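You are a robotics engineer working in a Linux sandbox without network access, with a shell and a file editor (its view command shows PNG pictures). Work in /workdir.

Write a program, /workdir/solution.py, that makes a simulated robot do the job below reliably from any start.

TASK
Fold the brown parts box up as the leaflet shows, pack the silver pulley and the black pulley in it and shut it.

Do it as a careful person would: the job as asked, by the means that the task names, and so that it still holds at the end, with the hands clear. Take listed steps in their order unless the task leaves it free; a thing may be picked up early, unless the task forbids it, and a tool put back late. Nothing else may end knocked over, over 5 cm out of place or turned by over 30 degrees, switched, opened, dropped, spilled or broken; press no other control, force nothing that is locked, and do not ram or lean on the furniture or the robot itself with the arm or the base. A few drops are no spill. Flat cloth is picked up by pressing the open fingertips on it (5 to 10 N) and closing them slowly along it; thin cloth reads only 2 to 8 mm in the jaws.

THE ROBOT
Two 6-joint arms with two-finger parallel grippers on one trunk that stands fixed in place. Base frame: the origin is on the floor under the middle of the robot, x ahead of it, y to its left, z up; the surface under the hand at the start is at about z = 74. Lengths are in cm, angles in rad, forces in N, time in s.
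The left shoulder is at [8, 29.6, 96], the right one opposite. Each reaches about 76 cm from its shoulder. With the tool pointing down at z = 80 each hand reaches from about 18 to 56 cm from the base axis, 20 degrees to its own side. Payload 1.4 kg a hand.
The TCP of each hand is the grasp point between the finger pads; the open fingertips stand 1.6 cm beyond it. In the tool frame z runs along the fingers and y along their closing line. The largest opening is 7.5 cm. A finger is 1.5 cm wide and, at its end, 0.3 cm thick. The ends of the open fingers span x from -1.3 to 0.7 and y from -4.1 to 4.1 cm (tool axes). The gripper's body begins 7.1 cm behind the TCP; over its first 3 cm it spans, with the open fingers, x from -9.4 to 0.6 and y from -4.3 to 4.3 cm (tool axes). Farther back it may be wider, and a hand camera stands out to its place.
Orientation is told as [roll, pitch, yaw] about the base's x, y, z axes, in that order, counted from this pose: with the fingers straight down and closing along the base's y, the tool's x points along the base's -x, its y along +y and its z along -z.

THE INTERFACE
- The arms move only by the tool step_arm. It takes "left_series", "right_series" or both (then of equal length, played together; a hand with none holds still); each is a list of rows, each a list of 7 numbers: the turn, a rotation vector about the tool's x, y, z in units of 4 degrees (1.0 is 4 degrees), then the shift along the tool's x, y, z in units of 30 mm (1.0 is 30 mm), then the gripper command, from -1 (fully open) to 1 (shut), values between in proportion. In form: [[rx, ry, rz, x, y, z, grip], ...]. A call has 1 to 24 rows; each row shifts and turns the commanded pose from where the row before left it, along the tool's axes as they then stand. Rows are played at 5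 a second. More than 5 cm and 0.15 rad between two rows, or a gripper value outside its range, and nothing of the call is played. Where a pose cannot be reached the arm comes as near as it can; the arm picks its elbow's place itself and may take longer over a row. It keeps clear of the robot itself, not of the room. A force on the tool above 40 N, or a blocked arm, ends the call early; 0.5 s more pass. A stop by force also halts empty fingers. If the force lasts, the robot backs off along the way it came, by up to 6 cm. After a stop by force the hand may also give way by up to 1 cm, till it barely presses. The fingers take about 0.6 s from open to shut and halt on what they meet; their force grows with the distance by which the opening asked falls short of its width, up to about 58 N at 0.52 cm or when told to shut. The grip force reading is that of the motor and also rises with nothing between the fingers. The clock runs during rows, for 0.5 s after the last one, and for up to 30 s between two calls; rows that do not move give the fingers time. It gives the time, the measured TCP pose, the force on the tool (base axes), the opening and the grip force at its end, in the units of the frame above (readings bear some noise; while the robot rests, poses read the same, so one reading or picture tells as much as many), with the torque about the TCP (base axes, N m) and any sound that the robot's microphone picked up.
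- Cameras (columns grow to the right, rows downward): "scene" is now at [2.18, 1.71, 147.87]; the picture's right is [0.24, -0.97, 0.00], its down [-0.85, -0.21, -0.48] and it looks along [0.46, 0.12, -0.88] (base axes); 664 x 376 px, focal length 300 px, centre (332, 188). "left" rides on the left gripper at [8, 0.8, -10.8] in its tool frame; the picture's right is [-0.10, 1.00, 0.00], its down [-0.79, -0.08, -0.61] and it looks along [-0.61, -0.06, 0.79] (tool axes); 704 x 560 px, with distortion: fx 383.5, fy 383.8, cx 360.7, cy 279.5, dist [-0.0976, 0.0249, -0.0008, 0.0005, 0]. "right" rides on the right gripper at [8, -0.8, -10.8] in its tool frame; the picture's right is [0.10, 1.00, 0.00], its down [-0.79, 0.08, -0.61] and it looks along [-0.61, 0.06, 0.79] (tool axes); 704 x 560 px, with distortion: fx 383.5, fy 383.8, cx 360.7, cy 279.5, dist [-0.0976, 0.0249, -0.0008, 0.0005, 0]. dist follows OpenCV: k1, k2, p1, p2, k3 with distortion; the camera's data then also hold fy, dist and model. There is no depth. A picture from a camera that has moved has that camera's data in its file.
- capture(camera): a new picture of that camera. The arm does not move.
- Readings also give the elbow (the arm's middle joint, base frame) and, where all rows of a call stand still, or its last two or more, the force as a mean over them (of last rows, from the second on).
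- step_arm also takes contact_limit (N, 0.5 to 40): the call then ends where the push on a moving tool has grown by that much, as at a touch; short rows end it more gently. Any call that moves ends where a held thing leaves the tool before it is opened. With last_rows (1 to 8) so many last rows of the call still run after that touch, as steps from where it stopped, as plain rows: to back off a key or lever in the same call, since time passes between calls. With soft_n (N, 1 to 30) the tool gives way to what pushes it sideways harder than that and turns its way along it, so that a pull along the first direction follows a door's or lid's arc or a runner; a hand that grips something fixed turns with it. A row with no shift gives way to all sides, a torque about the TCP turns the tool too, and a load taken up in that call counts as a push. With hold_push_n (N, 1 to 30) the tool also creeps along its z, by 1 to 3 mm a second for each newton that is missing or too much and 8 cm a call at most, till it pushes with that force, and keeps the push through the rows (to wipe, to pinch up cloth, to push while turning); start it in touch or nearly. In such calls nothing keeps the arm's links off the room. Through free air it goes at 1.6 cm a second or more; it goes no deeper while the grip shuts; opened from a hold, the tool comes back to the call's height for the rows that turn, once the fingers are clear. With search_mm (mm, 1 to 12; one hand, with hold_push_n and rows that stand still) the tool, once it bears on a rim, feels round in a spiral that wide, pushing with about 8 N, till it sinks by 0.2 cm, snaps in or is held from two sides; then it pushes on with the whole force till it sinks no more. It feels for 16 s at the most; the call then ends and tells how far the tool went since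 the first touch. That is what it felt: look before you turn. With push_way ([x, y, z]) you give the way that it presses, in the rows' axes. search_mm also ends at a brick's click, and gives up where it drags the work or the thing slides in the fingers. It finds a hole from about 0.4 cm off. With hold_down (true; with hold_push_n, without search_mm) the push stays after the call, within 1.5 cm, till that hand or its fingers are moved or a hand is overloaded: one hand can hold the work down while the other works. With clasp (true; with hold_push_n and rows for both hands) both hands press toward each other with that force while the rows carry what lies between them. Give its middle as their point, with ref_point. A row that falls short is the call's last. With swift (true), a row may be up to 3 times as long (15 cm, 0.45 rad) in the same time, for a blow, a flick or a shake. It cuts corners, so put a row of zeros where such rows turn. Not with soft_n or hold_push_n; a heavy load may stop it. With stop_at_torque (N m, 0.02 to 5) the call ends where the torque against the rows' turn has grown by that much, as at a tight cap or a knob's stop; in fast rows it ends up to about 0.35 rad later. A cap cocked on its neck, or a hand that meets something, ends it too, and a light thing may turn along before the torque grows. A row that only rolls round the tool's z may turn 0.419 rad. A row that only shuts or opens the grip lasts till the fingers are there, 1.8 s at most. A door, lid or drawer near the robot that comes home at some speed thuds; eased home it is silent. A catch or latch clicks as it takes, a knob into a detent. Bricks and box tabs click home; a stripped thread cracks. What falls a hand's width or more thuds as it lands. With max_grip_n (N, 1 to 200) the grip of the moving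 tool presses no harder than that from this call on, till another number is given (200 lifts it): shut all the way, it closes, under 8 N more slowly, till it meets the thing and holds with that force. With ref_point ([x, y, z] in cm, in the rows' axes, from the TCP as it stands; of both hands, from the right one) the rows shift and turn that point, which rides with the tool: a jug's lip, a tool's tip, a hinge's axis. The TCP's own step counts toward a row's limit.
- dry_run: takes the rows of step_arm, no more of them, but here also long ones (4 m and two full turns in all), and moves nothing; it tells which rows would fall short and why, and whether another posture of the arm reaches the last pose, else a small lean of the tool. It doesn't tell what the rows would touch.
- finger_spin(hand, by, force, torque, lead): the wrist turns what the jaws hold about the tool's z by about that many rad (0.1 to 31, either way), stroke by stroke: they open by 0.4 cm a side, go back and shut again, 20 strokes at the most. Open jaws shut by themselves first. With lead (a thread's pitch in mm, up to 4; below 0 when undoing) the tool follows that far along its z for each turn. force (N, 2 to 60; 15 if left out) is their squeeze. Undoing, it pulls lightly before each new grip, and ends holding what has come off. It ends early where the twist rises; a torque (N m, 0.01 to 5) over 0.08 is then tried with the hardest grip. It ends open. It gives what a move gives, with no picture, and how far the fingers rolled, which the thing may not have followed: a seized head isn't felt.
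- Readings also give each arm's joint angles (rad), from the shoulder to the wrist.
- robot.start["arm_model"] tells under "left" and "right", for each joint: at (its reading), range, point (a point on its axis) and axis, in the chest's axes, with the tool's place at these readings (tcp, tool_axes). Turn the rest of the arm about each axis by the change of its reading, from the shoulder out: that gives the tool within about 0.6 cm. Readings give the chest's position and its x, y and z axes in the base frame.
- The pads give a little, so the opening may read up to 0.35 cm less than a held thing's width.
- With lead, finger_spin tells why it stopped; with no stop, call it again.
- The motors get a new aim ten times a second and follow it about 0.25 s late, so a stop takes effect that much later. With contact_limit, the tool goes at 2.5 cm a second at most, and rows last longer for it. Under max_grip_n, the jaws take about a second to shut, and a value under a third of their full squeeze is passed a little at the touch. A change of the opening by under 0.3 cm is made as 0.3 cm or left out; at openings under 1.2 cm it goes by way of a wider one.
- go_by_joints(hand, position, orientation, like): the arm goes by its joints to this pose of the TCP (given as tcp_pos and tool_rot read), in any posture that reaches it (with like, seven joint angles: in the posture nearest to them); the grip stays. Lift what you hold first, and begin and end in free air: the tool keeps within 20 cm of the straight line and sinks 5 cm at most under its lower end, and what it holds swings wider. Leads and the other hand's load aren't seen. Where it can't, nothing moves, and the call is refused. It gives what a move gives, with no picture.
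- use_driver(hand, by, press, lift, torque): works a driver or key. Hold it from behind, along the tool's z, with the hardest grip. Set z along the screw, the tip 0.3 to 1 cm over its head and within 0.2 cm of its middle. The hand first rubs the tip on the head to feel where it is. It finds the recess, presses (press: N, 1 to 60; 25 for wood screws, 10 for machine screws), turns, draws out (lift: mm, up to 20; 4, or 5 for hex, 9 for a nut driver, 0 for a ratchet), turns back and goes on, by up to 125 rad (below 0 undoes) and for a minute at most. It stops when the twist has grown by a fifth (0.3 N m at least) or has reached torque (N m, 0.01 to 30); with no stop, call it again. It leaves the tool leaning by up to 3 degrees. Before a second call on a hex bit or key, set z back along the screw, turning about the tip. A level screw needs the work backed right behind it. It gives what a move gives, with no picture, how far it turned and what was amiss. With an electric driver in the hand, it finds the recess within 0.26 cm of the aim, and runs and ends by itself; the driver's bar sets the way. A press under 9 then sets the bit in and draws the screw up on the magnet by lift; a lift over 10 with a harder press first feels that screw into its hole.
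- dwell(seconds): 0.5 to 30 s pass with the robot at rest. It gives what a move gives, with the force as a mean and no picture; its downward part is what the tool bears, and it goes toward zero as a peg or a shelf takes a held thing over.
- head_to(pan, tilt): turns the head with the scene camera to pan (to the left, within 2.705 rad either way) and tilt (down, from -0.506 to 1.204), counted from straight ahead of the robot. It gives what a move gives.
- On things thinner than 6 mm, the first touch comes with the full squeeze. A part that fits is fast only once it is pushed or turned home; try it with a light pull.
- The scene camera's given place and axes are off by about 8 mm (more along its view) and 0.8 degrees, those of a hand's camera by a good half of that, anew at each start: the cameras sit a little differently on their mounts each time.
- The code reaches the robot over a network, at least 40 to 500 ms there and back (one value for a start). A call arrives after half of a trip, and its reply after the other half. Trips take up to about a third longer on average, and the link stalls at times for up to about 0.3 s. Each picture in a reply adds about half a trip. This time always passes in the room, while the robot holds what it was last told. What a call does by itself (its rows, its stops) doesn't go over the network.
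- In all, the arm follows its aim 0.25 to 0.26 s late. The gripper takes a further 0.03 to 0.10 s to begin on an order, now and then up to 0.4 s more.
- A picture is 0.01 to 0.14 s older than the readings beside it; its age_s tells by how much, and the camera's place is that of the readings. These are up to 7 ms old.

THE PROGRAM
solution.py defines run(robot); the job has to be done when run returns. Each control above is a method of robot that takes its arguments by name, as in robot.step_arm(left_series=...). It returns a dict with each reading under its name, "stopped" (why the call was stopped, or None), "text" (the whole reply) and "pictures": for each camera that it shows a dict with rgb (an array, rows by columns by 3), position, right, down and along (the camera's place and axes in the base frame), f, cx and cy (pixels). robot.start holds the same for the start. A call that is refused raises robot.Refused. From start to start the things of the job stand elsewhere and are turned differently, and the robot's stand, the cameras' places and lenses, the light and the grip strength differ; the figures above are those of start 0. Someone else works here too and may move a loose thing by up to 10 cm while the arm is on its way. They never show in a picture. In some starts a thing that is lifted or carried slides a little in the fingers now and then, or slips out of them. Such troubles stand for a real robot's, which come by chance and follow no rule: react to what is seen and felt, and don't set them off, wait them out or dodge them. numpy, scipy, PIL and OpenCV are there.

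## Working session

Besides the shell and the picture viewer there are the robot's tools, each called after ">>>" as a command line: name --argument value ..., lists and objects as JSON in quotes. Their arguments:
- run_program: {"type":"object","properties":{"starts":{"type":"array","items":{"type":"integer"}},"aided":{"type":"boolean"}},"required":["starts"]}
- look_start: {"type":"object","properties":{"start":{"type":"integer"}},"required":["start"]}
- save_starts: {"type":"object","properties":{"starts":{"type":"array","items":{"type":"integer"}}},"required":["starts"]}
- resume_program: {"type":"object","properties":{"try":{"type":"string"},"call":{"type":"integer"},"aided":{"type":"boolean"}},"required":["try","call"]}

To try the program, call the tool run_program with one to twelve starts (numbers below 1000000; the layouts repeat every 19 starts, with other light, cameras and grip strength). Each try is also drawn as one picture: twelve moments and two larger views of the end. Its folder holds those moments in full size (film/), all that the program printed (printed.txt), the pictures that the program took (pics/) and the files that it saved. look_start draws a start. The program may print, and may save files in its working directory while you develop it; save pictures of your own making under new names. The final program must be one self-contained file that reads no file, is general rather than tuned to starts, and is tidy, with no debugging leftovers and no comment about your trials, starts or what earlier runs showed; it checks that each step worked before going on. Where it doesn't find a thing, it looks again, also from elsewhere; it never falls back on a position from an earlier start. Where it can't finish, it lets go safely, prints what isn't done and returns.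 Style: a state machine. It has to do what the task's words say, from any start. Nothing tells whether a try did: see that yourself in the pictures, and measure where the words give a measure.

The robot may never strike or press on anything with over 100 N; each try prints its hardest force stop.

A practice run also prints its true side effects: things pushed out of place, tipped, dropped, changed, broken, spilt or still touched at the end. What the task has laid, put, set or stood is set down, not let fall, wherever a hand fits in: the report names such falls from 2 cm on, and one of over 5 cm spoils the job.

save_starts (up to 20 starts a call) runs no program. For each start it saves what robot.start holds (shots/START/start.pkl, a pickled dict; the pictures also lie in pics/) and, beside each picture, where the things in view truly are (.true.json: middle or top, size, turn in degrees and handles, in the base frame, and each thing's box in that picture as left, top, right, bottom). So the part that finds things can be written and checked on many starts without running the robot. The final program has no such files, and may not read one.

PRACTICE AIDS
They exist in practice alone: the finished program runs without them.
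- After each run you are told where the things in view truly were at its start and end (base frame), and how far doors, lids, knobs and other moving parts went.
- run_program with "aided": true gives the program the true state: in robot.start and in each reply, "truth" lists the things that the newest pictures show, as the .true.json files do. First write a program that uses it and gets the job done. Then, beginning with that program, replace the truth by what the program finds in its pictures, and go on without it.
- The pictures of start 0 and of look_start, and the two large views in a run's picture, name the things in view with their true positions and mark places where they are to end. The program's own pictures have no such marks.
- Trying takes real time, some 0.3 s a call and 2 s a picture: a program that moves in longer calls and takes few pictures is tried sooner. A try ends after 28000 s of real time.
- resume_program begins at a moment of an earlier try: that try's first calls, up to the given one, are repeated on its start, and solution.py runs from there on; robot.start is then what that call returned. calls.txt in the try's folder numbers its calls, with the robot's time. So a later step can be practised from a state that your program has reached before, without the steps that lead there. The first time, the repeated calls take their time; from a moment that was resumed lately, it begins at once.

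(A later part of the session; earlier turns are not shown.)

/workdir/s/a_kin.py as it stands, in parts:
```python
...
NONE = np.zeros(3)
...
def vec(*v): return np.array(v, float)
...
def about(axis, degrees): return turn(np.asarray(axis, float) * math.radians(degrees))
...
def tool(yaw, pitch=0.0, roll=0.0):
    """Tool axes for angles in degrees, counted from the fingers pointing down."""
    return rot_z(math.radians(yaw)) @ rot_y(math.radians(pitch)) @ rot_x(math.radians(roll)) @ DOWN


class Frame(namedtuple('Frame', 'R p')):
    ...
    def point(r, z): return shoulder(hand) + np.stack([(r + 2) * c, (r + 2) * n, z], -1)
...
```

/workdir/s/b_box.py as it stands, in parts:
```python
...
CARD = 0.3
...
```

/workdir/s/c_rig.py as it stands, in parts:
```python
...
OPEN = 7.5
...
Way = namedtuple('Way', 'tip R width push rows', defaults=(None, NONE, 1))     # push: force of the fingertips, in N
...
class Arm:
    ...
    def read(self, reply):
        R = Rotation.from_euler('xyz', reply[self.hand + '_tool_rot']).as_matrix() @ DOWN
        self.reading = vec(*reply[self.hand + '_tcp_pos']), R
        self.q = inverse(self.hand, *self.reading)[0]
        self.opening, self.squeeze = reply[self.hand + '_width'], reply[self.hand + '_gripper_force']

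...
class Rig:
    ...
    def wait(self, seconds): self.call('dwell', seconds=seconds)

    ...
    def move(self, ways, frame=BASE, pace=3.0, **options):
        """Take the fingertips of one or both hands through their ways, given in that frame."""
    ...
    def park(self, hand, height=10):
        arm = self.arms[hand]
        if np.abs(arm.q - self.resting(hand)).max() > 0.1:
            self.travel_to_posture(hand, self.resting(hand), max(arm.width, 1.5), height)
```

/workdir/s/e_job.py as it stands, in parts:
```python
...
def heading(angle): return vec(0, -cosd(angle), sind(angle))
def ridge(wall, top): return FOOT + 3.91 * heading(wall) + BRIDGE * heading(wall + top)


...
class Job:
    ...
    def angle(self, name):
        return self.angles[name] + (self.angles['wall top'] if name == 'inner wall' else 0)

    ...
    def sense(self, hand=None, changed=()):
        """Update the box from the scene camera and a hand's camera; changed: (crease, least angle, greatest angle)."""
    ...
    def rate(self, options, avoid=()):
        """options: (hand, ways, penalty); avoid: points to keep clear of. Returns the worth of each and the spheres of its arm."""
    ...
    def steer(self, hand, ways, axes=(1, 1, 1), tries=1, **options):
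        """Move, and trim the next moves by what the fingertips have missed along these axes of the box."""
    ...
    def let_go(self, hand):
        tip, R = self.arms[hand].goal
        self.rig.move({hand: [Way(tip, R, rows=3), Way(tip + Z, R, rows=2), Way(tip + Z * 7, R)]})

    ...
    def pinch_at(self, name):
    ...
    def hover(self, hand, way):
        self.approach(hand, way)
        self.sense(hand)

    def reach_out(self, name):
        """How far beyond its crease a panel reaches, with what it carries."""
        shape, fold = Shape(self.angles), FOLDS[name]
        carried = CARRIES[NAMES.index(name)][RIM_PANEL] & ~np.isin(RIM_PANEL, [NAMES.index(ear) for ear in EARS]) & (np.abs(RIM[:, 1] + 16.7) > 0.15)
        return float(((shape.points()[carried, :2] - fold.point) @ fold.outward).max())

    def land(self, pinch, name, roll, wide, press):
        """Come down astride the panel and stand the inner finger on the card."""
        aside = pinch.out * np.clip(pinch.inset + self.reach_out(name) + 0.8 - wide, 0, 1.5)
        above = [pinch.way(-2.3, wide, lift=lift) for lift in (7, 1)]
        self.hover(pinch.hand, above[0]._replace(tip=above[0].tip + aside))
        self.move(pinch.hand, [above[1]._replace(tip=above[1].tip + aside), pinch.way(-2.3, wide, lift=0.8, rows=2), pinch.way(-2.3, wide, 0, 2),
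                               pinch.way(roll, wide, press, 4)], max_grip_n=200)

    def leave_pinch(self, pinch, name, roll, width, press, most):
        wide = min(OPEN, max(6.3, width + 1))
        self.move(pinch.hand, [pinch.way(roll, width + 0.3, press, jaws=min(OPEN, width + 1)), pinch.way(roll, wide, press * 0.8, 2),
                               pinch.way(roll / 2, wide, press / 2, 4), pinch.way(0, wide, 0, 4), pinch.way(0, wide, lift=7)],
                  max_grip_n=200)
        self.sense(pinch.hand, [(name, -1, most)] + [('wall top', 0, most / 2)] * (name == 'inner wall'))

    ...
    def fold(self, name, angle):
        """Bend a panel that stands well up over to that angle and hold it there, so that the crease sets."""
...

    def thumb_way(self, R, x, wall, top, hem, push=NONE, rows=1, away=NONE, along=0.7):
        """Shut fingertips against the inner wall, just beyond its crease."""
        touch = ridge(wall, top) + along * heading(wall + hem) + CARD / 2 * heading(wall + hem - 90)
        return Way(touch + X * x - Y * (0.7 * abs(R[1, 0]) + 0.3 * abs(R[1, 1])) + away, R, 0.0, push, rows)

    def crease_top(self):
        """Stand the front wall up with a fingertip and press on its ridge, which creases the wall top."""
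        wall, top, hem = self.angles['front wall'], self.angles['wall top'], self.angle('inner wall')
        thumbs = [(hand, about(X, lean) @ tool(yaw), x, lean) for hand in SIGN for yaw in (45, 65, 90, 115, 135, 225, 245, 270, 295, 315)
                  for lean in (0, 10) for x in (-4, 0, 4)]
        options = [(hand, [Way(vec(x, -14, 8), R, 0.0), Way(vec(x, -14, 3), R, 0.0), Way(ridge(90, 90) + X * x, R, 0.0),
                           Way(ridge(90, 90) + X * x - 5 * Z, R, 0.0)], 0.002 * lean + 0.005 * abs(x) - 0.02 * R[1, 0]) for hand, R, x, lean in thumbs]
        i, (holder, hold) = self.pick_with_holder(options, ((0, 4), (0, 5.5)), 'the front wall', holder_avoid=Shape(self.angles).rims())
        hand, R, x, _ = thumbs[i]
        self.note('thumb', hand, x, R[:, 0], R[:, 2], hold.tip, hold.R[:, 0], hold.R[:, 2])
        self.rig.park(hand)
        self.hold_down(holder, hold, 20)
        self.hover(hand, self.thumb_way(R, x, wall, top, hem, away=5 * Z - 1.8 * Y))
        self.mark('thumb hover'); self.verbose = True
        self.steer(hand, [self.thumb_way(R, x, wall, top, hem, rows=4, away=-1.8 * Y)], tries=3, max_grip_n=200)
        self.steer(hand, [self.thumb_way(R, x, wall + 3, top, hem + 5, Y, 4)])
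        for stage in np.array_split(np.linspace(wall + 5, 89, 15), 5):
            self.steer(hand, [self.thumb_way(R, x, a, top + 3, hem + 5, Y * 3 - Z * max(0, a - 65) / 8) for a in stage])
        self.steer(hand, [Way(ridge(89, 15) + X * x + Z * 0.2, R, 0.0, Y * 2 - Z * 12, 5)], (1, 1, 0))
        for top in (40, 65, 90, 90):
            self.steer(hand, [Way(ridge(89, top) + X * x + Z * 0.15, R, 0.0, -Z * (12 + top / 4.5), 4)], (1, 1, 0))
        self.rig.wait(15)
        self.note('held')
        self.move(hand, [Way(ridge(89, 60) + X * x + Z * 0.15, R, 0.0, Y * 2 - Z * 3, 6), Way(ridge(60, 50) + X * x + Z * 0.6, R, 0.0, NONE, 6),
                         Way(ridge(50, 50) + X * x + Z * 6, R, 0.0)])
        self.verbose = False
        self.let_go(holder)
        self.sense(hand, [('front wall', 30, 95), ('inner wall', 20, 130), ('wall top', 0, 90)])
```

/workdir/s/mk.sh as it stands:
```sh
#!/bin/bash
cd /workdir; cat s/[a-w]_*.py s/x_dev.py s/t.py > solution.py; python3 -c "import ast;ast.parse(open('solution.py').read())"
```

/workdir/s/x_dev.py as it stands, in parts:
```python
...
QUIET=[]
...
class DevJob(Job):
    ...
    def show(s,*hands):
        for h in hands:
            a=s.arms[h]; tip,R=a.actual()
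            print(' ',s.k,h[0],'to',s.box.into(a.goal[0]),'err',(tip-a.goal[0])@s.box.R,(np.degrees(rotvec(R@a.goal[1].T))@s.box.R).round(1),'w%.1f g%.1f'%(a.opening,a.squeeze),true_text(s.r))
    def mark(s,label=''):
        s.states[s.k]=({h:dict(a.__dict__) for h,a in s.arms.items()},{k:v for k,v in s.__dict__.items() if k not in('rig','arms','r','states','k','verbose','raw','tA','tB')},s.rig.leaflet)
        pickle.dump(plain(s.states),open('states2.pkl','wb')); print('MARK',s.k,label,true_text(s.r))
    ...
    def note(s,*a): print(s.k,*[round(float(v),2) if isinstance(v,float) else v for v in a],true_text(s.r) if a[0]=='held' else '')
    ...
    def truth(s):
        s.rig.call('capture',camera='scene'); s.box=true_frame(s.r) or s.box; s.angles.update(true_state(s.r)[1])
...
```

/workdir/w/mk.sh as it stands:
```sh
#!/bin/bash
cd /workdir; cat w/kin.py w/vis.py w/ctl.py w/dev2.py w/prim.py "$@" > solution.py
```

View /workdir/runs/076_start6/film.png

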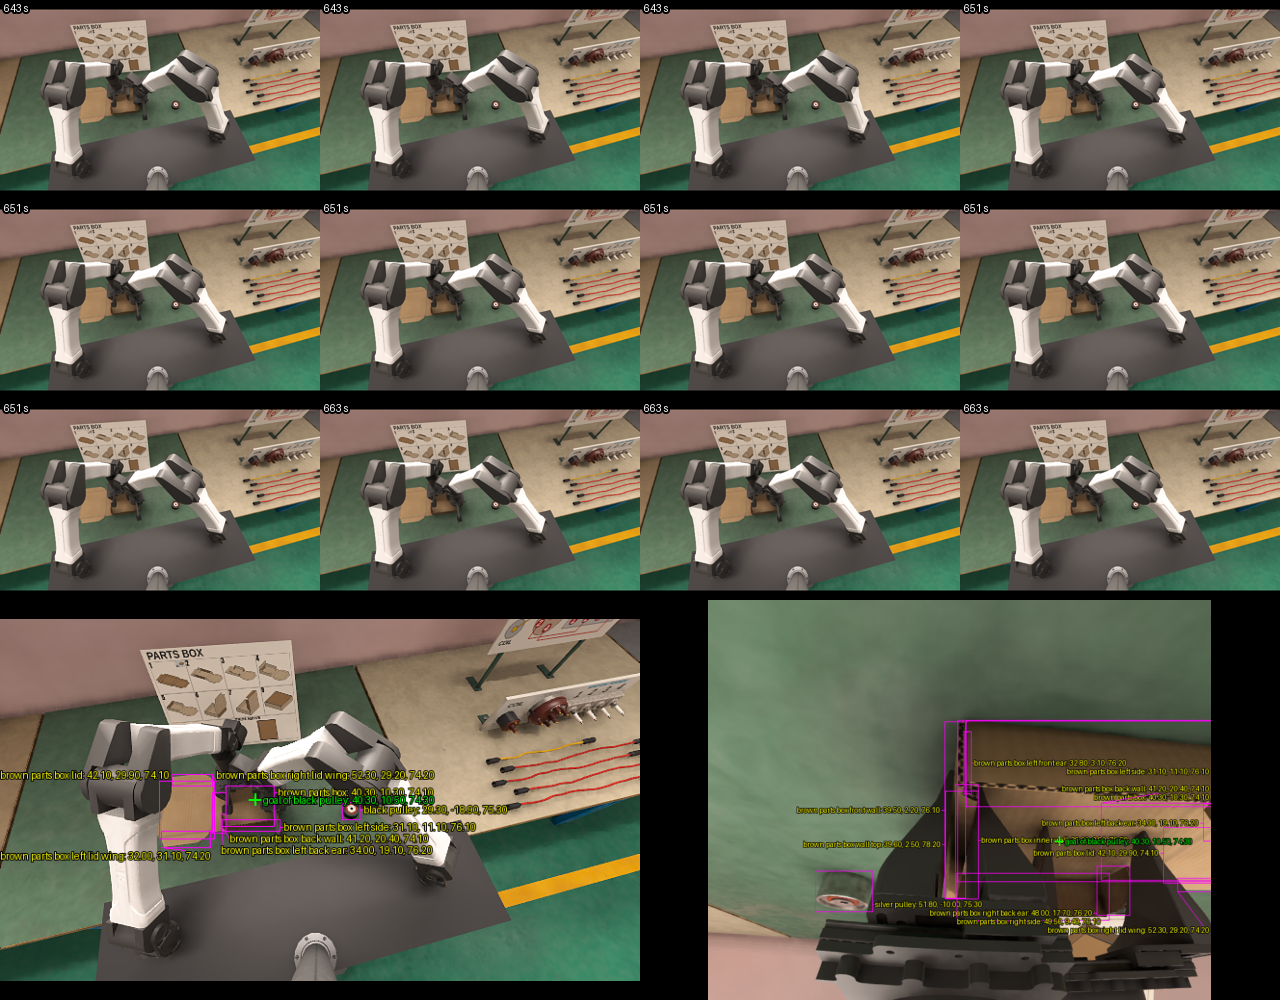

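```bash
cd /workdir; cat > s/t.py <<'EOF'
def front_point(wall, top, inner, along):
    total = wall + top + inner
    return ridge(wall, top) + along * heading(total) + 0.4 * heading(total - 90)
def run(robot):
    j=DevJob(robot,'065',191); j.truth(); j.verbose=True; QUIET[:]='FL','LBE','RBE'
    hand='right'; R=tool(0)
    def way(point,lean,push=NONE,rows=1): return Way(point,about(X,lean)@R,0.0,push,rows)
    start=vec(0,-17.8,0.6)
    j.move(hand,[way(start+Z*2,50,rows=5),way(start,50,NONE,4),way(start,50,NONE,2)],max_grip_n=200)
    j.move(hand,[way(vec(0,-15.3,.6),50,NONE,6)])
    inner=27
    def pose(wall,t,along,lean,f): return way(front_point(wall,t,inner,along),lean,heading(wall+t+inner+90)*f)
    for A in ((5,12,20,28,36,44),(52,60,68,76,84,90)):
        j.move(hand,[pose(a,4,2.5-a/60,50-a/9,2) for a in A])
    j.steer(hand,[pose(92,4,1,40,3)._replace(rows=3)],tries=2)
    j.mark('upright')
    for T in (15,30,45,60,75,90,100):
        psi=min(25+T,75); f=min(12,4+T/4)
        j.move(hand,[way(front_point(94,T,33,0.9),40-T/6,heading(180+psi)*f,5)])
    j.mark('top')
    j.rig.wait(12); j.note('held')
    j.move(hand,[way(front_point(94,T,25,0.9),25,heading(250)*T/15) for T in (90,75,60,45)]+[way(front_point(a,45,20,1.0)+Z*.3,25) for a in (80,65,50,40)])
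    j.move(hand,[way(vec(0,-13,10),25)])
    j.truth(); j.mark('end')
EOF
sh s/mk.sh
```

```text
(no output)
```

>>> resume_program --try "065_start6" --call 191 --aided true

```text
start 6: the program ran to its end; ended at 563 s after 18 calls; force stops 0; side effects: pk box is still touched; pk box back is still touched; picture: runs/077_start6/film.png
truly, at the start (base frame, cm): brown parts box middle [34.8, 3.3, 74.1], turned -19.0 degrees; silver pulley middle [51.8, -10.0, 75.3], turned 134.0 degrees; brown parts box inside top [34.9, 3.5, 74.3], turned -19.0 degrees; black pulley middle [29.3, -18.9, 75.3], turned 109.0 degrees; brown parts box left back ear middle [27.6, 16.4, 74.1], turned to 0.0 degrees (shut 90.0, open 0.0); brown parts box back wall middle [38.1, 12.9, 74.1], turned to -0.0 degrees (shut 90.0, open 0.0); brown parts box left side middle [24.3, 6.9, 74.1], turned to 0.0 degrees (shut 90.0, open 0.0); brown parts box left lid wing middle [31.7, 25.5, 74.1], turned to 0.0 degrees (shut 90.0, open 0.0); brown parts box lid middle [41.2, 22.0, 74.1], turned to 0.0 degrees (shut 90.0, open 0.0); brown parts box inner wall middle [30.1, -10.5, 74.1], turned to 0.0 degrees (shut 90.0, open 0.0); brown parts box right back ear middle [48.6, 9.3, 74.1], turned to 0.0 degrees (shut 90.0, open 0.0); brown parts box left front ear middle [21.0, -2.8, 74.1], turned to 0.0 degrees (shut 90.0, open 0.0); brown parts box wall top middle [30.8, -8.4, 74.1], turned to 0.0 degrees (shut 90.0, open 0.0); brown parts box front wall middle [31.6, -6.3, 74.1], turned to -0.0 degrees (shut 90.0, open 0.0); brown parts box right side middle [45.3, -0.3, 74.1], turned to 0.0 degrees (shut 90.0, open 0.0); brown parts box right lid wing middle [50.9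, 19.0, 74.1], turned to 0.0 degrees (shut 90.0, open 0.0)
truly, at the end (base frame, cm): brown parts box middle [39.9, 9.0, 74.1], turned -5.0 degrees; silver pulley middle [51.8, -10.0, 75.3], turned 134.0 degrees; brown parts box inside top [39.9, 9.1, 74.3], turned -5.0 degrees; black pulley middle [29.3, -18.9, 75.3], turned 109.0 degrees; brown parts box back wall middle [40.7, 19.1, 74.1], turned to 0.0 degrees (shut 90.0, open 0.0); brown parts box inner wall middle [39.2, -0.5, 80.3], turned to 22.2 degrees (shut 90.0, open 0.0); brown parts box wall top middle [39.1, -0.8, 78.1], turned to 13.9 degrees (shut 90.0, open 0.0); brown parts box right back ear middle [48.7, 16.3, 76.9], turned to 83.7 degrees (shut 90.0, open 0.0); brown parts box left back ear middle [32.7, 17.7, 76.8], turned to 80.7 degrees (shut 90.0, open 0.0); brown parts box front wall middle [39.2, 0.0, 75.9], turned to 65.9 degrees (shut 90.0, open 0.0); brown parts box right side middle [50.0, 8.1, 75.9], turned to 61.2 degrees (shut 90.0, open 0.0); brown parts box left side middle [30.0, 9.8, 75.9], turned to 65.5 degrees (shut 90.0, open 0.0); brown parts box left front ear middle [31.6, 1.8, 76.9], turned to 89.2 degrees (shut 90.0, open 0.0); brown parts box right front ear middle [47.2, 0.5, 77.0], turned to 88.7 degrees (shut 90.0, open 0.0); brown parts box lid middle [41.5, 28.6, 74.1], turned to 0.0 degrees (shut 90.0, open 0.0); brown parts box right lid wing middle [51.7, 28.1, 74.2], turned to 0.0 degrees (shut 90.0, open 0.0)
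truly, parts that move: brown parts box left back ear turns from 90 (shut) to 0 (open) degrees: 0 at the start, -6 to 136.5 on the way, 80.7 at the end; brown parts box back wall turns from 90 (shut) to 0 (open) degrees: -0 at the start, -0.4 to 0.3 on the way, 0 at the end; brown parts box left side turns from 90 (shut) to 0 (open) degrees: 0 at the start, 0 to 137.2 on the way, 65.5 at the end; brown parts box left lid wing turns from 90 (shut) to 0 (open) degrees: 0 at the start, 0 to 0 on the way, 0 at the end; brown parts box lid turns from 90 (shut) to 0 (open) degrees: 0 at the start, -0.2 to 0.1 on the way, 0 at the end; brown parts box inner wall turns from 90 (shut) to 0 (open) degrees: 0 at the start, 0 to 42.8 on the way, 22.2 at the end; brown parts box right back ear turns from 90 (shut) to 0 (open) degrees: 0 at the start, 0 to 141.4 on the way, 83.7 at the end; brown parts box left front ear turns from 90 (shut) to 0 (open) degrees: 0 at the start, -6.1 to 151 on the way, 89.2 at the end
44.5 LS=75 RS=76 LFE=77 RFE=76 IW=21 B(39.9,8.9,74.1,-5.0,0)
  194 r to [  0.  -15.3   0.6] err [-0.04 -0.34  0.06] [-0.2  0.3 -0.3] w0.0 g44.8 LS=75 RS=76 LFE=77 RFE=76 IW=21 B(39.9,8.9,74.1,-5.0,0)
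  195 r to [ -0.   -12.26   4.96] err [-0.08 -0.83 -0.79] [-1.5  0.3 -0.6] w0.0 g44.3 LS=75 RS=76 LFE=77 RFE=76 FW=24 WT=9 IW=36 B(39.9,8.9,74.1,-5.0,0)
  196 r to [-0.   -7.94  5.78] err [-0.06 -0.34  0.04] [-0.2 -0.  -0.2] w0.0 g45.0 LS=75 RS=73 LFE=87 RFE=86 FW=81 WT=7 IW=30 B(39.9,8.9,74.1,-5.0,0)
  197 r to [ 0.   -7.75  5.77] err [-0.03 -0.23  0.08] [-0.2 -0.  -0.2] w0.0 g44.6 LS=75 RS=73 LFE=88 RFE=88 FW=84 WT=6 IW=29 B(39.9,9.0,74.1,-5.0,0)
  198 r to [ 0.   -7.75  5.77] err [-0.03  0.11  0.05] [ 0.  -0.  -0.1] w0.0 g44.4 LS=75 RS=73 LFE=89 RFE=89 FW=88 WT=6 IW=29 B(39.9,9.0,74.1,-5.0,0)
MARK 198 upright LS=75 RS=73 LFE=89 RFE=89 FW=88 WT=6 IW=29 B(39.9,9.0,74.1,-5.0,0)
  199 r to [ 0.   -7.21  5.54] err [-0.05  0.52  0.05] [ 1.1 -0.2  0.5] w0.0 g44.2 LS=75 RS=73 LFE=114 RFE=109 FW=96 WT=9 IW=32 B(39.9,9.0,74.1,-5.0,0)
  200 r to [-0.   -6.85  5.32] err [-0.05  0.44 -0.06] [ 0.9 -0.3  0.2] w0.0 g44.4 LS=73 RS=71 LFE=124 RFE=120 FW=98 WT=12 IW=36 B(39.9,9.0,74.1,-5.0,0)
  201 r to [ 0.   -6.55  5.  ] err [-0.04  0.41  0.01] [ 0.8 -0.2  0.2] w0.0 g45.0 LS=70 RS=69 LFE=136 RFE=134 FW=101 WT=12 IW=37 B(39.9,9.0,74.1,-5.0,0)
  202 r to [-0.   -6.35  4.63] err [-0.03  0.54  0.15] [ 1.2 -0.1  0.5] w0.0 g45.0 LS=69 RS=68 LFE=147 RFE=144 FW=105 WT=14 IW=39 B(39.9,9.0,74.1,-5.0,0)
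  203 r to [-0.   -6.26  4.21] err [0.02 0.63 0.44] [ 1.7 -0.2  0.3] w0.0 g44.0 LS=66 RS=65 LFE=149 RFE=147 FW=107 WT=15 IW=41 B(39.9,9.0,74.1,-5.0,0)
  204 r to [-0.   -6.27  3.78] err [0.   0.87 0.63] [ 2.2 -0.1  0.4] w0.0 g44.6 LS=63 RS=63 LFE=150 RFE=149 FW=109 WT=20 IW=41 B(39.9,9.0,74.1,-5.0,0)
  205 r to [-0.   -6.34  3.51] err [0.01 1.17 0.62] [ 2.7 -0.2  0.3] w0.0 g44.6 LS=61 RS=61 LFE=151 RFE=150 FW=110 WT=28 IW=41 B(39.9,9.0,74.1,-5.0,0)
MARK 205 top LS=61 RS=61 LFE=151 RFE=150 FW=110 WT=28 IW=41 B(39.9,9.0,74.1,-5.0,0)
206 held LS=57 RS=57 LFE=150 RFE=149 FW=112 WT=28 IW=38 B(39.9,9.0,74.1,-5.0,0)
  207 r to [ -0.   -11.34   4.69] err [-0.3   0.19 -0.45] [-0.5  0.6 -0.2] w0.0 g44.3 LS=66 RS=61 LFE=89 RFE=89 FW=66 WT=14 IW=22 B(39.9,9.0,74.1,-5.0,0)
  208 r to [ -0. -13.  10.] err [-0.2   0.19 -0.5 ] [-0.4  0.4 -0.3] w0.0 g44.7 LS=66 RS=61 LFE=89 RFE=89 FW=66 WT=14 IW=22 B(39.9,9.0,74.1,-5.0,0)
MARK 209 end LS=66 RS=61 LFE=89 RFE=89 FW=66 WT=14 IW=22 B(39.9,9.0,74.1,-5.0,0)
```

```bash
cd /workdir; python3 - <<'EOF'
import re
s=open('s/e_job.py').read()
i=s.index('    def thumb_way')
s=s[:i]+'''    def crease_top(self):
        """Hold the front wall flat with one hand and turn the hem up with the other, close to its root, so that the wall top creases."""
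        hem, R = self.angle('inner wall'), about(X, 48) @ tool(0)

        def way(heads, along, force=0.0, rows=1):
            top = max(0, heads - hem - 10)
            touch = ridge(0, top) + along * heading(heads) + 0.4 * heading(heads - 90)
            return Way(touch, about(X, -top / 8) @ R, 0.0, heading(min(heads + 70, 185)) * force, rows)
        start = Way(vec(0, -17.8, 0.6), R, 0.0)
        hold = Way(vec(0, -10.4, CARD + 0.2), about(X, -38) @ tool(0), 0.0)
        holder, hand = 'left', 'right'
        self.note('room', self.rate([(holder, [hold], 0)])[0], self.rate([(hand, [start, way(140, 2)], 0)])[0])
        self.rig.park(hand)
        self.hover(holder, hold._replace(tip=hold.tip + 7 * Z))
        self.steer(holder, [hold._replace(tip=hold.tip + Z), hold._replace(tip=hold.tip + Z * 0.5, rows=3)], (1, 1, 0), tries=2, max_grip_n=200)
        self.move(holder, [hold._replace(rows=2), hold._replace(push=-17 * Z - 2 * Y, rows=4)])
        self.show(holder)
        self.hover(hand, start._replace(tip=start.tip + 4 * Z))
        self.mark('top hover'); self.verbose = True
        self.steer(hand, [start._replace(tip=start.tip + Z), start._replace(rows=4), start._replace(tip=vec(0, -15.3, 0.6), rows=6)], max_grip_n=200)
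        for stage in np.array_split(np.linspace(hem + 5, 140, 20), 7):
            self.move(hand, [way(a, np.interp(a, (25, 70), (2.5, 1.7)), np.interp(a, (25, 60), (2, 6.5))) for a in stage])
        self.rig.wait(12)
        self.note('held')
        self.show(holder)
        self.move(hand, [way(a, 1.7, np.interp(a, (80, 140), (0, 5))) for a in np.linspace(130, 70, 7)] + [Way(vec(0, -17, 3), R), Way(vec(0, -17, 8), R)])
        self.verbose = False
        self.let_go(holder)
        self.sense(hand, [('inner wall', 0, 70), ('wall top', 0, 90)])
'''
open('s/e_job.py','w').write(s)
EOF
cat > s/t.py <<'EOF'
def run(robot):
    j=DevJob(robot,'065',186); j.truth(); QUIET[:]='FL','LBE','RBE'
    j.crease_top(); j.mark('top')
EOF
sh s/mk.sh
```

```text
(no output)
```

>>> resume_program --try "065_start6" --call 186 --aided true

```text
start 6: the program ran to its end; ended at 556 s after 22 calls; force stops 0; side effects: none; picture: runs/078_start6/film.png
truly, at the start (base frame, cm): brown parts box middle [34.8, 3.3, 74.1], turned -19.0 degrees; silver pulley middle [51.8, -10.0, 75.3], turned 134.0 degrees; brown parts box inside top [34.9, 3.5, 74.3], turned -19.0 degrees; black pulley middle [29.3, -18.9, 75.3], turned 109.0 degrees; brown parts box left back ear middle [27.6, 16.4, 74.1], turned to 0.0 degrees (shut 90.0, open 0.0); brown parts box back wall middle [38.1, 12.9, 74.1], turned to -0.0 degrees (shut 90.0, open 0.0); brown parts box left side middle [24.3, 6.9, 74.1], turned to 0.0 degrees (shut 90.0, open 0.0); brown parts box left lid wing middle [31.7, 25.5, 74.1], turned to 0.0 degrees (shut 90.0, open 0.0); brown parts box lid middle [41.2, 22.0, 74.1], turned to 0.0 degrees (shut 90.0, open 0.0); brown parts box inner wall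 middle [30.1, -10.5, 74.1], turned to 0.0 degrees (shut 90.0, open 0.0); brown parts box right back ear middle [48.6, 9.3, 74.1], turned to 0.0 degrees (shut 90.0, open 0.0); brown parts box left front ear middle [21.0, -2.8, 74.1], turned to 0.0 degrees (shut 90.0, open 0.0); brown parts box wall top middle [30.8, -8.4, 74.1], turned to 0.0 degrees (shut 90.0, open 0.0); brown parts box front wall middle [31.6, -6.3, 74.1], turned to -0.0 degrees (shut 90.0, open 0.0); brown parts box right side middle [45.3, -0.3, 74.1], turned to 0.0 degrees (shut 90.0, open 0.0); brown parts box right lid wing middle [50.9, 19.0, 74.1], turned to 0.0 degrees (shut 90.0, open 0.0)
truly, at the end (base frame, cm): brown parts box middle [39.9, 9.0, 74.2], turned -5.0 degrees; silver pulley middle [51.8, -10.0, 75.3], turned 134.0 degrees; brown parts box inside top [39.9, 9.1, 74.3], turned -5.0 degrees; black pulley middle [29.3, -18.9, 75.3], turned 109.0 degrees; brown parts box front wall middle [39.1, -1.1, 74.2], turned to -0.0 degrees (shut 90.0, open 0.0); brown parts box inner wall middle [38.8, -5.3, 75.3], turned to 36.7 degrees (shut 90.0, open 0.0); brown parts box wall top middle [38.9, -3.4, 74.2], turned to 1.3 degrees (shut 90.0, open 0.0); brown parts box left front ear middle [31.9, 1.2, 76.6], turned to 77.4 degrees (shut 90.0, open 0.0); brown parts box right front ear middle [46.6, 0.0, 76.6], turned to 75.9 degrees (shut 90.0, open 0.0); brown parts box left side middle [30.3, 9.7, 76.1], turned to 75.3 degrees (shut 90.0, open 0.0); brown parts box right side middle [49.5, 8.2, 76.1], turned to 76.1 degrees (shut 90.0, open 0.0); brown parts box left back ear middle [33.1, 17.7, 76.6], turned to 80.7 degrees (shut 90.0, open 0.0); brown parts box right back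 ear middle [48.0, 16.4, 76.6], turned to 83.7 degrees (shut 90.0, open 0.0); brown parts box back wall middle [40.7, 19.0, 74.2], turned to -0.0 degrees (shut 90.0, open 0.0); brown parts box lid middle [41.5, 28.6, 74.1], turned to 0.0 degrees (shut 90.0, open 0.0); brown parts box left lid wing middle [31.4, 29.7, 74.2], turned to 0.0 degrees (shut 90.0, open 0.0)
truly, parts that move: brown parts box left back ear turns from 90 (shut) to 0 (open) degrees: 0 at the start, -6 to 136.5 on the way, 80.7 at the end; brown parts box back wall turns from 90 (shut) to 0 (open) degrees: -0 at the start, -0.4 to 0.3 on the way, -0 at the end; brown parts box left side turns from 90 (shut) to 0 (open) degrees: 0 at the start, 0 to 137.2 on the way, 75.3 at the end; brown parts box left lid wing turns from 90 (shut) to 0 (open) degrees: 0 at the start, 0 to 0 on the way, 0 at the end; brown parts box lid turns from 90 (shut) to 0 (open) degrees: 0 at the start, -0.2 to 0.1 on the way, 0 at the end; brown parts box inner wall turns from 90 (shut) to 0 (open) degrees: 0 at the start, 0 to 75.1 on the way, 36.7 at the end; brown parts box right back ear turns from 90 (shut) to 0 (open) degrees: 0 at the start, 0 to 141.4 on the way, 83.7 at the end; brown parts box left front ear turns from 90 (shut) to 0 (open) degrees: 0 at the start, -6.1 to 131.3 on the way, 77.4 at the end
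187 room [0.3] [0.3] 
  192 l to [ -0.  -10.4   0.5] err [-0.22  0.18 -0.46] [ 1.1 -0.1 -0.3] w0.0 g40.9 LS=75 RS=76 LFE=77 RFE=76 IW=21 B(39.9,8.9,74.2,-5.0,0)
MARK 195 top hover LS=75 RS=76 LFE=77 RFE=76 IW=21 B(39.9,8.9,74.2,-5.0,0)
  196 r to [  0.  -15.3   0.6] err [-0.13 -0.47 -0.11] [-0.6  0.1 -0.6] w0.0 g44.2 LS=75 RS=76 LFE=77 RFE=76 IW=21 B(39.9,8.9,74.2,-5.0,0)
  197 r to [  0.   -14.77   1.3 ] err [0.01 0.15 0.57] [ 1.1  0.5 -0.3] w0.0 g44.9 LS=75 RS=76 LFE=77 RFE=76 WT=10 IW=38 B(39.9,8.9,74.2,-5.0,0)
  198 r to [  0.   -14.1    1.82] err [0.03 0.21 0.63] [ 1.5  0.4 -0.3] w0.0 g44.8 LS=75 RS=76 LFE=77 RFE=76 WT=15 IW=49 B(39.9,8.9,74.2,-5.0,0)
  199 r to [ -0.   -13.41   2.12] err [0.04 0.65 0.65] [1.9 0.  0.4] w0.0 g44.3 LS=75 RS=76 LFE=77 RFE=76 WT=17 IW=75 B(39.9,8.9,74.2,-5.0,0)
  200 r to [  0.   -12.73   2.44] err [0.08 2.3  1.67] [ 4.8 -1.2  1.7] w0.0 g44.4 LS=75 RS=76 LFE=77 RFE=76 WT=2 IW=48 B(39.9,8.9,74.2,-5.0,0)
  201 r to [  0.   -11.99   2.53] err [0.14 2.69 1.74] [ 5.6 -1.7  2. ] w0.0 g44.7 LS=75 RS=76 LFE=77 RFE=76 WT=2 IW=47 B(39.9,8.9,74.2,-5.0,0)
  202 r to [ -0.   -11.26   2.39] err [0.25 2.33 1.96] [ 5.1 -1.3  1.6] w0.0 g44.1 LS=75 RS=76 LFE=77 RFE=76 WT=2 IW=47 B(39.9,8.9,74.2,-5.0,0)
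  203 r to [  0.   -10.81   2.17] err [0.25 1.92 2.14] [ 5.4 -0.4  0.9] w0.0 g44.9 LS=75 RS=76 LFE=77 RFE=76 WT=2 IW=47 B(39.9,8.9,74.2,-5.0,0)
204 held LS=75 RS=76 LFE=77 RFE=76 WT=2 IW=47 B(39.9,9.0,74.2,-5.0,0)
  204 l to [  0.5  -10.54   0.42] err [-0.23  0.16 -0.47] [ 0.9 -0.  -0.4] w0.0 g40.8 LS=75 RS=76 LFE=77 RFE=76 WT=2 IW=47 B(39.9,9.0,74.2,-5.0,0)
  205 r to [ -0. -17.   8.] err [-0.36  0.29 -0.37] [-0.5  0.4  0.1] w0.0 g43.5 LS=75 RS=76 LFE=77 RFE=76 IW=37 B(39.9,9.0,74.2,-5.0,0)
  see 208 right [-0.07 -0.06  0.13] 421/0.45 448/0.47 IW=25 WT=11
MARK 208 top LS=75 RS=76 LFE=77 RFE=76 IW=37 B(39.9,9.0,74.2,-5.0,0)
```

```bash
cd /workdir; python3 - <<'EOF'
s=open('s/e_job.py').read()
i=s.index('    def crease_top')
s=s[:i]+'''    def crease_top(self):
        """Push the inner wall upright, take it by its root and roll the hand a little, so that the narrow wall top stands up too."""
        name, press = 'inner wall', 32
        pinch = self.pinch_at(name)
        hand, pinch.inset = pinch.hand, 2.8
        span = pinch.inset + CARD / 2
        dip = -20 / span
        wide = min(OPEN, pinch.inset + self.reach_out(name) + 0.8)
        self.land(pinch, name, -20 / wide, wide, press / 2)
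        self.mark('landed'); self.verbose = True
        self.move(hand, [pinch.way(-17 / w, w, press / 2, 2) for w in np.linspace(wide - 0.5, span, 6)] + [pinch.way(dip, span, press, 3)])
        self.move(hand, [pinch.way(dip, span, press, jaws=0), pinch.way(dip, span, press, 4, jaws=0)], max_grip_n=28)
        for roll in (-3, 0, 3, 6, 9, 12):
            span = self.arms[hand].opening
            self.move(hand, [pinch.way(roll, span, press, 2, jaws=0), pinch.way(roll, span, press, 2, jaws=0)])
        self.rig.wait(15)
        self.note('held', name, self.arms[hand].opening)
        self.verbose = False
        self.leave_pinch(pinch, name, 10, span, press, 75)
'''
open('s/e_job.py','w').write(s)
EOF
cat > s/t.py <<'EOF'
def run(robot):
    j=DevJob(robot,'078',208); j.truth(); QUIET[:]='FL','LBE','RBE'
    j.fold('inner wall',100); j.truth(); j.mark('fold')
    j.crease_top(); j.mark('top')
EOF
sh s/mk.sh
```

```text
(no output)
```

>>> resume_program --try "078_start6" --call 208 --aided true

```text
start 6: the program ran to its end; ended at 637 s after 28 calls; force stops 0; side effects: none; picture: runs/079_start6/film.png
truly, at the start (base frame, cm): brown parts box middle [34.8, 3.3, 74.1], turned -19.0 degrees; silver pulley middle [51.8, -10.0, 75.3], turned 134.0 degrees; brown parts box inside top [34.9, 3.5, 74.3], turned -19.0 degrees; black pulley middle [29.3, -18.9, 75.3], turned 109.0 degrees; brown parts box left back ear middle [27.6, 16.4, 74.1], turned to 0.0 degrees (shut 90.0, open 0.0); brown parts box back wall middle [38.1, 12.9, 74.1], turned to -0.0 degrees (shut 90.0, open 0.0); brown parts box left side middle [24.3, 6.9, 74.1], turned to 0.0 degrees (shut 90.0, open 0.0); brown parts box left lid wing middle [31.7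, 25.5, 74.1], turned to 0.0 degrees (shut 90.0, open 0.0); brown parts box lid middle [41.2, 22.0, 74.1], turned to 0.0 degrees (shut 90.0, open 0.0); brown parts box inner wall middle [30.1, -10.5, 74.1], turned to 0.0 degrees (shut 90.0, open 0.0); brown parts box right back ear middle [48.6, 9.3, 74.1], turned to 0.0 degrees (shut 90.0, open 0.0); brown parts box left front ear middle [21.0, -2.8, 74.1], turned to 0.0 degrees (shut 90.0, open 0.0); brown parts box wall top middle [30.8, -8.4, 74.1], turned to 0.0 degrees (shut 90.0, open 0.0); brown parts box front wall middle [31.6, -6.3, 74.1], turned to -0.0 degrees (shut 90.0, open 0.0); brown parts box right side middle [45.3, -0.3, 74.1], turned to 0.0 degrees (shut 90.0, open 0.0); brown parts box right lid wing middle [50.9, 19.0, 74.1], turned to 0.0 degrees (shut 90.0, open 0.0)
truly, at the end (base frame, cm): brown parts box middle [40.1, 9.9, 74.2], turned -4.0 degrees; silver pulley middle [51.8, -10.0, 75.3], turned 134.0 degrees; brown parts box inside top [40.1, 10.1, 74.3], turned -4.0 degrees; black pulley middle [29.3, -18.9, 75.3], turned 109.0 degrees; brown parts box inner wall middle [39.1, -3.3, 76.3], turned to 47.2 degrees (shut 90.0, open 0.0); brown parts box wall top middle [39.1, -2.4, 74.3], turned to 24.5 degrees (shut 90.0, open 0.0); brown parts box front wall middle [39.3, -0.2, 74.2], turned to -0.0 degrees (shut 90.0, open 0.0); brown parts box left front ear middle [32.1, 2.1, 76.6], turned to 77.3 degrees (shut 90.0, open 0.0); brown parts box left side middle [30.5, 10.6, 76.1], turned to 75.3 degrees (shut 90.0, open 0.0); brown parts box right side middle [49.7, 9.2, 76.1], turned to 76.0 degrees (shut 90.0, open 0.0); brown parts box left back ear middle [33.2, 18.6, 76.6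], turned to 80.6 degrees (shut 90.0, open 0.0); brown parts box right back ear middle [48.2, 17.4, 76.6], turned to 83.6 degrees (shut 90.0, open 0.0); brown parts box back wall middle [40.9, 20.0, 74.2], turned to -0.0 degrees (shut 90.0, open 0.0); leaflet middle [71.7, 10.3, 87.3], turned -97.0 degrees; brown parts box lid flap middle [42.3, 38.7, 74.2], turned to 0.0 degrees (shut 90.0, open 0.0)
truly, parts that move: brown parts box left back ear turns from 90 (shut) to 0 (open) degrees: 0 at the start, 0 to 80.7 on the way, 80.6 at the end; brown parts box back wall turns from 90 (shut) to 0 (open) degrees: -0 at the start, -0 to -0 on the way, -0 at the end; brown parts box left side turns from 90 (shut) to 0 (open) degrees: 0 at the start, 0 to 75.3 on the way, 75.3 at the end; brown parts box left lid wing turns from 90 (shut) to 0 (open) degrees: 0 at the start, 0 to 0 on the way, 0 at the end; brown parts box lid turns from 90 (shut) to 0 (open) degrees: 0 at the start, 0 to 0 on the way, 0 at the end; brown parts box inner wall turns from 90 (shut) to 0 (open) degrees: 0 at the start, 0 to 84.4 on the way, 47.2 at the end; brown parts box right back ear turns from 90 (shut) to 0 (open) degrees: 0 at the start, 0 to 83.7 on the way, 83.6 at the end; brown parts box left front ear turns from 90 (shut) to 0 (open) degrees: 0 at the start, 0 to 77.4 on the way, 77.3 at the end
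209 pinch inner wall left [ -1.5  -12.73   0.3 ] 0.0 
216 held inner wall 4.56 0.0 LS=75 RS=76 LFE=77 RFE=76 WT=10 IW=84 B(39.9,8.9,74.2,-5.0,0)
  see 219 left [0.24 0.06 0.01] 279/0.46 297/0.59 IW=23 WT=17
MARK 220 fold LS=75 RS=76 LFE=77 RFE=76 WT=2 IW=39 B(40.0,9.2,74.2,-5.0,0)
220 pinch inner wall left [ -1.5  -12.73   0.3 ] 0.0 
MARK 224 landed LS=75 RS=76 LFE=77 RFE=76 WT=2 IW=39 B(40.0,9.2,74.2,-5.0,0)
  225 l to [ -1.5  -11.39   0.13] err [-0.18 -0.55 -0.7 ] [-0.8  0.1 -0.3] w2.9 g0.1 LS=75 RS=76 LFE=77 RFE=76 WT=8 IW=67 B(40.0,8.9,74.2,-5.0,0)
  226 l to [ -1.5  -11.39   0.13] err [-0.27 -0.34 -0.63] [-0.1  0.1 -0.4] w2.2 g25.5 LS=75 RS=76 LFE=77 RFE=76 WT=11 IW=75 B(40.0,8.8,74.2,-5.0,0)
  227 l to [ -1.5  -11.04   0.24] err [-0.25 -0.6  -0.69] [ 0.7 -1.  -0.4] w2.2 g27.9 LS=75 RS=76 LFE=77 RFE=76 WT=20 IW=74 B(40.0,8.8,74.2,-5.0,0)
  228 l to [ -1.5  -11.02   0.3 ] err [-0.28 -0.53 -0.69] [ 1.  -1.2 -0.4] w2.1 g23.7 LS=75 RS=76 LFE=77 RFE=76 WT=28 IW=74 B(40.0,8.8,74.2,-5.0,0)
  229 l to [ -1.5  -10.98   0.35] err [-0.34 -0.51 -0.77] [ 0.8 -0.9 -0.3] w2.0 g26.2 LS=75 RS=76 LFE=77 RFE=76 WT=40 IW=70 B(40.0,8.8,74.2,-5.0,0)
  230 l to [ -1.5  -10.94   0.41] err [-0.45 -1.03 -1.11] [-0.2 -0.4 -0.6] w0.6 g15.3 LS=75 RS=76 LFE=77 RFE=76 WT=41 IW=60 B(40.0,8.9,74.2,-5.0,0)
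  231 l to [ -1.5  -10.23   0.35] err [-0.31 -1.76 -0.72] [-1.7 -0.7 -0.1] w0.6 g26.0 LS=75 RS=76 LFE=77 RFE=76 WT=45 IW=64 B(40.0,8.9,74.2,-5.0,0)
  232 l to [ -1.5  -10.2    0.36] err [-0.31 -1.77 -0.66] [-1.6 -0.7 -0. ] w0.6 g24.9 LS=75 RS=76 LFE=77 RFE=76 WT=48 IW=64 B(40.0,9.0,74.2,-5.0,0)
233 held inner wall 0.55 LS=75 RS=76 LFE=77 RFE=76 WT=48 IW=64 B(40.0,9.0,74.2,-5.0,0)
  see 236 left [0.25 0.03 0.03] 356/0.30 301/0.57 IW=57 WT=13
MARK 236 top LS=75 RS=76 LFE=77 WT=24 IW=47 B(40.1,9.9,74.2,-4.0,0)
```

```bash
cd /workdir; python3 - <<'EOF'
s=open('s/e_job.py').read()
i=s.index('    def crease_top')
s=s[:i]+'''    def crease_top(self):
        """Push the inner wall upright, take it by its root and roll the hand, so that the narrow wall top stands up too."""
        name, press = 'inner wall', 32
        pinch = self.pinch_at(name)
        hand, pinch.inset = pinch.hand, 2.2
        span = pinch.inset + CARD / 2
        dip = -20 / span
        wide = min(OPEN, pinch.inset + self.reach_out(name) + 0.8)
        self.land(pinch, name, -20 / wide, wide, press / 2)
        self.mark('landed'); self.verbose = True
        self.move(hand, [pinch.way(-17 / w, w, press / 2, 2) for w in np.linspace(wide - 0.5, span, 6)] + [pinch.way(dip, span, press, 3)])
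        self.move(hand, [pinch.way(dip, span, press, jaws=0), pinch.way(dip, span, press, 4, jaws=0)], max_grip_n=28)
        for roll in (-4, 0, 4, 8, 12, 16, 22, 28, 34, 40, 45):
            span = self.arms[hand].opening
            pinch.inset = span + 0.3
            self.move(hand, [pinch.way(roll, span, press, 2, jaws=0), pinch.way(roll, span, press, 2, jaws=0)])
        self.rig.wait(15)
        self.note('held', name, self.arms[hand].opening)
        self.mark('rolled')
        self.move(hand, [pinch.way(r, span, press * r / 60, 2, jaws=0) for r in (40, 30, 20, 15)])
        self.move(hand, [pinch.way(15, span, 5, 3, jaws=2)], max_grip_n=200)
        self.move(hand, [Way(vec(pinch.point[0], -11.7, z), about(pinch.axis, 12) @ pinch.R, w, rows=3) for z, w in ((1, 3), (2, 5), (8, 5))])
        self.verbose = False
        self.sense(hand, [('inner wall', 0, 70), ('wall top', 0, 90)])
'''
open('s/e_job.py','w').write(s)
EOF
cat > s/t.py <<'EOF'
def run(robot):
    j=DevJob(robot,'079',220); j.truth(); QUIET[:]='FL','LBE','RBE','LS','RS','LFE','RFE'
    j.crease_top(); j.mark('top')
EOF
sh s/mk.sh
```

```text
(no output)
```

>>> resume_program --try "079_start6" --call 220 --aided true

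```text
start 6: the program ran to its end; ended at 648 s after 24 calls; force stops 0; side effects: none; picture: runs/080_start6/film.png
truly, at the start (base frame, cm): brown parts box middle [34.8, 3.3, 74.1], turned -19.0 degrees; silver pulley middle [51.8, -10.0, 75.3], turned 134.0 degrees; brown parts box inside top [34.9, 3.5, 74.3], turned -19.0 degrees; black pulley middle [29.3, -18.9, 75.3], turned 109.0 degrees; brown parts box left back ear middle [27.6, 16.4, 74.1], turned to 0.0 degrees (shut 90.0, open 0.0); brown parts box back wall middle [38.1, 12.9, 74.1], turned to -0.0 degrees (shut 90.0, open 0.0); brown parts box left side middle [24.3, 6.9, 74.1], turned to 0.0 degrees (shut 90.0, open 0.0); brown parts box left lid wing middle [31.7, 25.5, 74.1], turned to 0.0 degrees (shut 90.0, open 0.0); brown parts box lid middle [41.2, 22.0, 74.1], turned to 0.0 degrees (shut 90.0, open 0.0); brown parts box inner wall middle [30.1, -10.5, 74.1], turned to 0.0 degrees (shut 90.0, open 0.0); brown parts box right back ear middle [48.6, 9.3, 74.1], turned to 0.0 degrees (shut 90.0, open 0.0); brown parts box left front ear middle [21.0, -2.8, 74.1], turned to 0.0 degrees (shut 90.0, open 0.0); brown parts box wall top middle [30.8, -8.4, 74.1], turned to 0.0 degrees (shut 90.0, open 0.0); brown parts box front wall middle [31.6, -6.3, 74.1], turned to -0.0 degrees (shut 90.0, open 0.0); brown parts box right side middle [45.3, -0.3, 74.1], turned to 0.0 degrees (shut 90.0, open 0.0); brown parts box right lid wing middle [50.9, 19.0, 74.1], turned to 0.0 degrees (shut 90.0, open 0.0)
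truly, at the end (base frame, cm): brown parts box middle [40.1, 9.7, 74.2], turned -5.0 degrees; silver pulley middle [51.8, -10.0, 75.3], turned 134.0 degrees; brown parts box inside top [40.1, 9.8, 74.3], turned -5.0 degrees; black pulley middle [29.3, -18.9, 75.3], turned 109.0 degrees; brown parts box inner wall middle [39.1, -2.8, 76.5], turned to 47.3 degrees (shut 90.0, open 0.0); brown parts box wall top middle [39.1, -2.6, 74.4], turned to 44.7 degrees (shut 90.0, open 0.0); brown parts box left front ear middle [32.1, 1.9, 76.6], turned to 77.6 degrees (shut 90.0, open 0.0); brown parts box front wall middle [39.3, -0.4, 74.2], turned to -0.0 degrees (shut 90.0, open 0.0); brown parts box left side middle [30.4, 10.4, 76.1], turned to 75.3 degrees (shut 90.0, open 0.0); brown parts box right side middle [49.6, 8.9, 76.1], turned to 76.0 degrees (shut 90.0, open 0.0); brown parts box left back ear middle [33.2, 18.4, 76.6], turned to 80.6 degrees (shut 90.0, open 0.0); brown parts box right back ear middle [48.1, 17.1, 76.6], turned to 83.5 degrees (shut 90.0, open 0.0); brown parts box back wall middle [40.9, 19.8, 74.2], turned to -0.0 degrees (shut 90.0, open 0.0); brown parts box lid middle [41.6, 29.3, 74.1], turned to 0.0 degrees (shut 90.0, open 0.0); brown parts box left lid wing middle [31.5, 30.4, 74.2], turned to 0.0 degrees (shut 90.0, open 0.0); brown parts box right lid wing middle [51.8, 28.8, 74.2], turned to 0.0 degrees (shut 90.0, open 0.0)
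truly, parts that move: brown parts box left back ear turns from 90 (shut) to 0 (open) degrees: 0 at the start, 0 to 80.7 on the way, 80.6 at the end; brown parts box back wall turns from 90 (shut) to 0 (open) degrees: -0 at the start, -0 to -0 on the way, -0 at the end; brown parts box left side turns from 90 (shut) to 0 (open) degrees: 0 at the start, 0 to 75.3 on the way, 75.3 at the end; brown parts box left lid wing turns from 90 (shut) to 0 (open) degrees: 0 at the start, 0 to 0 on the way, 0 at the end; brown parts box lid turns from 90 (shut) to 0 (open) degrees: 0 at the start, 0 to 0 on the way, 0 at the end; brown parts box inner wall turns from 90 (shut) to 0 (open) degrees: 0 at the start, 0 to 84.4 on the way, 47.3 at the end; brown parts box right back ear turns from 90 (shut) to 0 (open) degrees: 0 at the start, 0 to 83.7 on the way, 83.5 at the end; brown parts box left front ear turns from 90 (shut) to 0 (open) degrees: 0 at the start, 0 to 77.7 on the way, 77.6 at the end
221 pinch inner wall left [ -1.5  -12.73   0.3 ] 0.0 
MARK 225 landed WT=2 IW=39 B(40.0,9.2,74.2,-5.0,0)
  226 l to [ -1.5  -11.69   0.13] err [-0.16 -0.6  -0.49] [-1.5 -0.  -0.3] w2.3 g0.0 WT=8 IW=67 B(39.9,8.9,74.2,-5.0,0)
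  227 l to [ -1.5  -11.69   0.13] err [-0.12 -0.44 -0.51] [-0.5  0.  -0.2] w1.7 g24.6 WT=10 IW=75 B(39.9,8.8,74.2,-5.0,0)
  228 l to [ -1.5  -11.59   0.24] err [-0.2  -0.32 -0.68] [ 1.3 -1.  -0.3] w1.7 g28.4 WT=16 IW=74 B(39.9,8.8,74.2,-5.0,0)
  229 l to [ -1.5 -11.6   0.3] err [-0.26 -0.24 -0.71] [ 1.4 -1.  -0.3] w1.6 g25.7 WT=26 IW=74 B(39.9,8.8,74.2,-5.0,0)
  230 l to [ -1.5  -11.63   0.36] err [-0.34 -0.12 -0.82] [ 1.5 -0.8 -0.3] w1.5 g27.3 WT=36 IW=74 B(39.9,8.8,74.2,-5.0,0)
  231 l to [ -1.5  -11.67   0.41] err [-0.41  0.02 -0.93] [ 2.3 -0.7 -0.3] w1.5 g23.8 WT=46 IW=68 B(39.9,8.8,74.2,-5.0,0)
  232 l to [ -1.5  -11.68   0.45] err [-0.31 -0.21 -0.76] [ 1.1 -0.5 -0.6] w0.5 g27.7 WT=48 IW=61 B(40.0,9.1,74.2,-5.0,0)
  233 l to [ -1.5  -12.17   0.37] err [-0.3   0.21 -0.61] [ 2.2 -0.5 -0.3] w0.5 g26.9 WT=50 IW=61 B(40.0,9.1,74.2,-5.0,0)
  234 l to [ -1.5  -12.16   0.39] err [-0.12  0.1  -0.43] [ 1.9 -0.7 -0.2] w0.5 g27.1 WT=56 IW=62 B(40.0,9.1,74.2,-5.0,0)
  235 l to [ -1.5  -12.15   0.42] err [-0.14  0.09 -0.38] [ 1.6 -0.5 -0.1] w0.5 g26.3 WT=62 IW=62 B(40.0,9.1,74.2,-5.0,0)
  236 l to [ -1.5  -12.15   0.43] err [-0.14  0.08 -0.37] [ 1.3 -0.4  0.1] w0.5 g25.6 WT=68 IW=62 B(40.0,9.1,74.2,-5.0,0)
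  237 l to [ -1.5  -12.15   0.45] err [-0.16  0.07 -0.27] [ 1.5 -0.4  0.1] w0.5 g24.2 WT=73 IW=62 B(40.0,9.1,74.2,-5.0,0)
  238 l to [ -1.5  -12.13   0.46] err [-0.16  0.07 -0.26] [ 1.6  0.1 -0.3] w0.4 g23.7 WT=77 IW=63 B(40.0,9.1,74.2,-5.0,0)
239 held inner wall 0.42 WT=78 IW=62 B(40.0,9.1,74.2,-5.0,0)
MARK 239 rolled WT=78 IW=62 B(40.0,9.1,74.2,-5.0,0)
  240 l to [ -1.5  -12.19   0.36] err [-0.13 -0.08 -0.03] [-0.7 -0.3 -0.1] w0.4 g24.3 WT=57 IW=53 B(40.0,9.1,74.2,-5.0,0)
  241 l to [ -1.5  -12.19   0.36] err [-0.   -0.51  0.08] [-1.1 -0.2 -0.1] w2.0 g0.1 WT=45 IW=47 B(40.0,9.3,74.2,-4.0,0)
  242 l to [ -1.5 -11.7   8. ] err [-0.21  0.06 -0.53] [0.1 0.8 0. ] w5.0 g0.0 WT=45 IW=47 B(40.1,9.7,74.2,-5.0,0)
  see 244 left [ 0.18 -0.03  0.05] 231/0.29 331/0.37 IW=2 WT=24 BAD WT 24 true 45 BAD IW 2 true 47
MARK 244 top WT=45 IW=47 B(40.1,9.7,74.2,-5.0,0)
```

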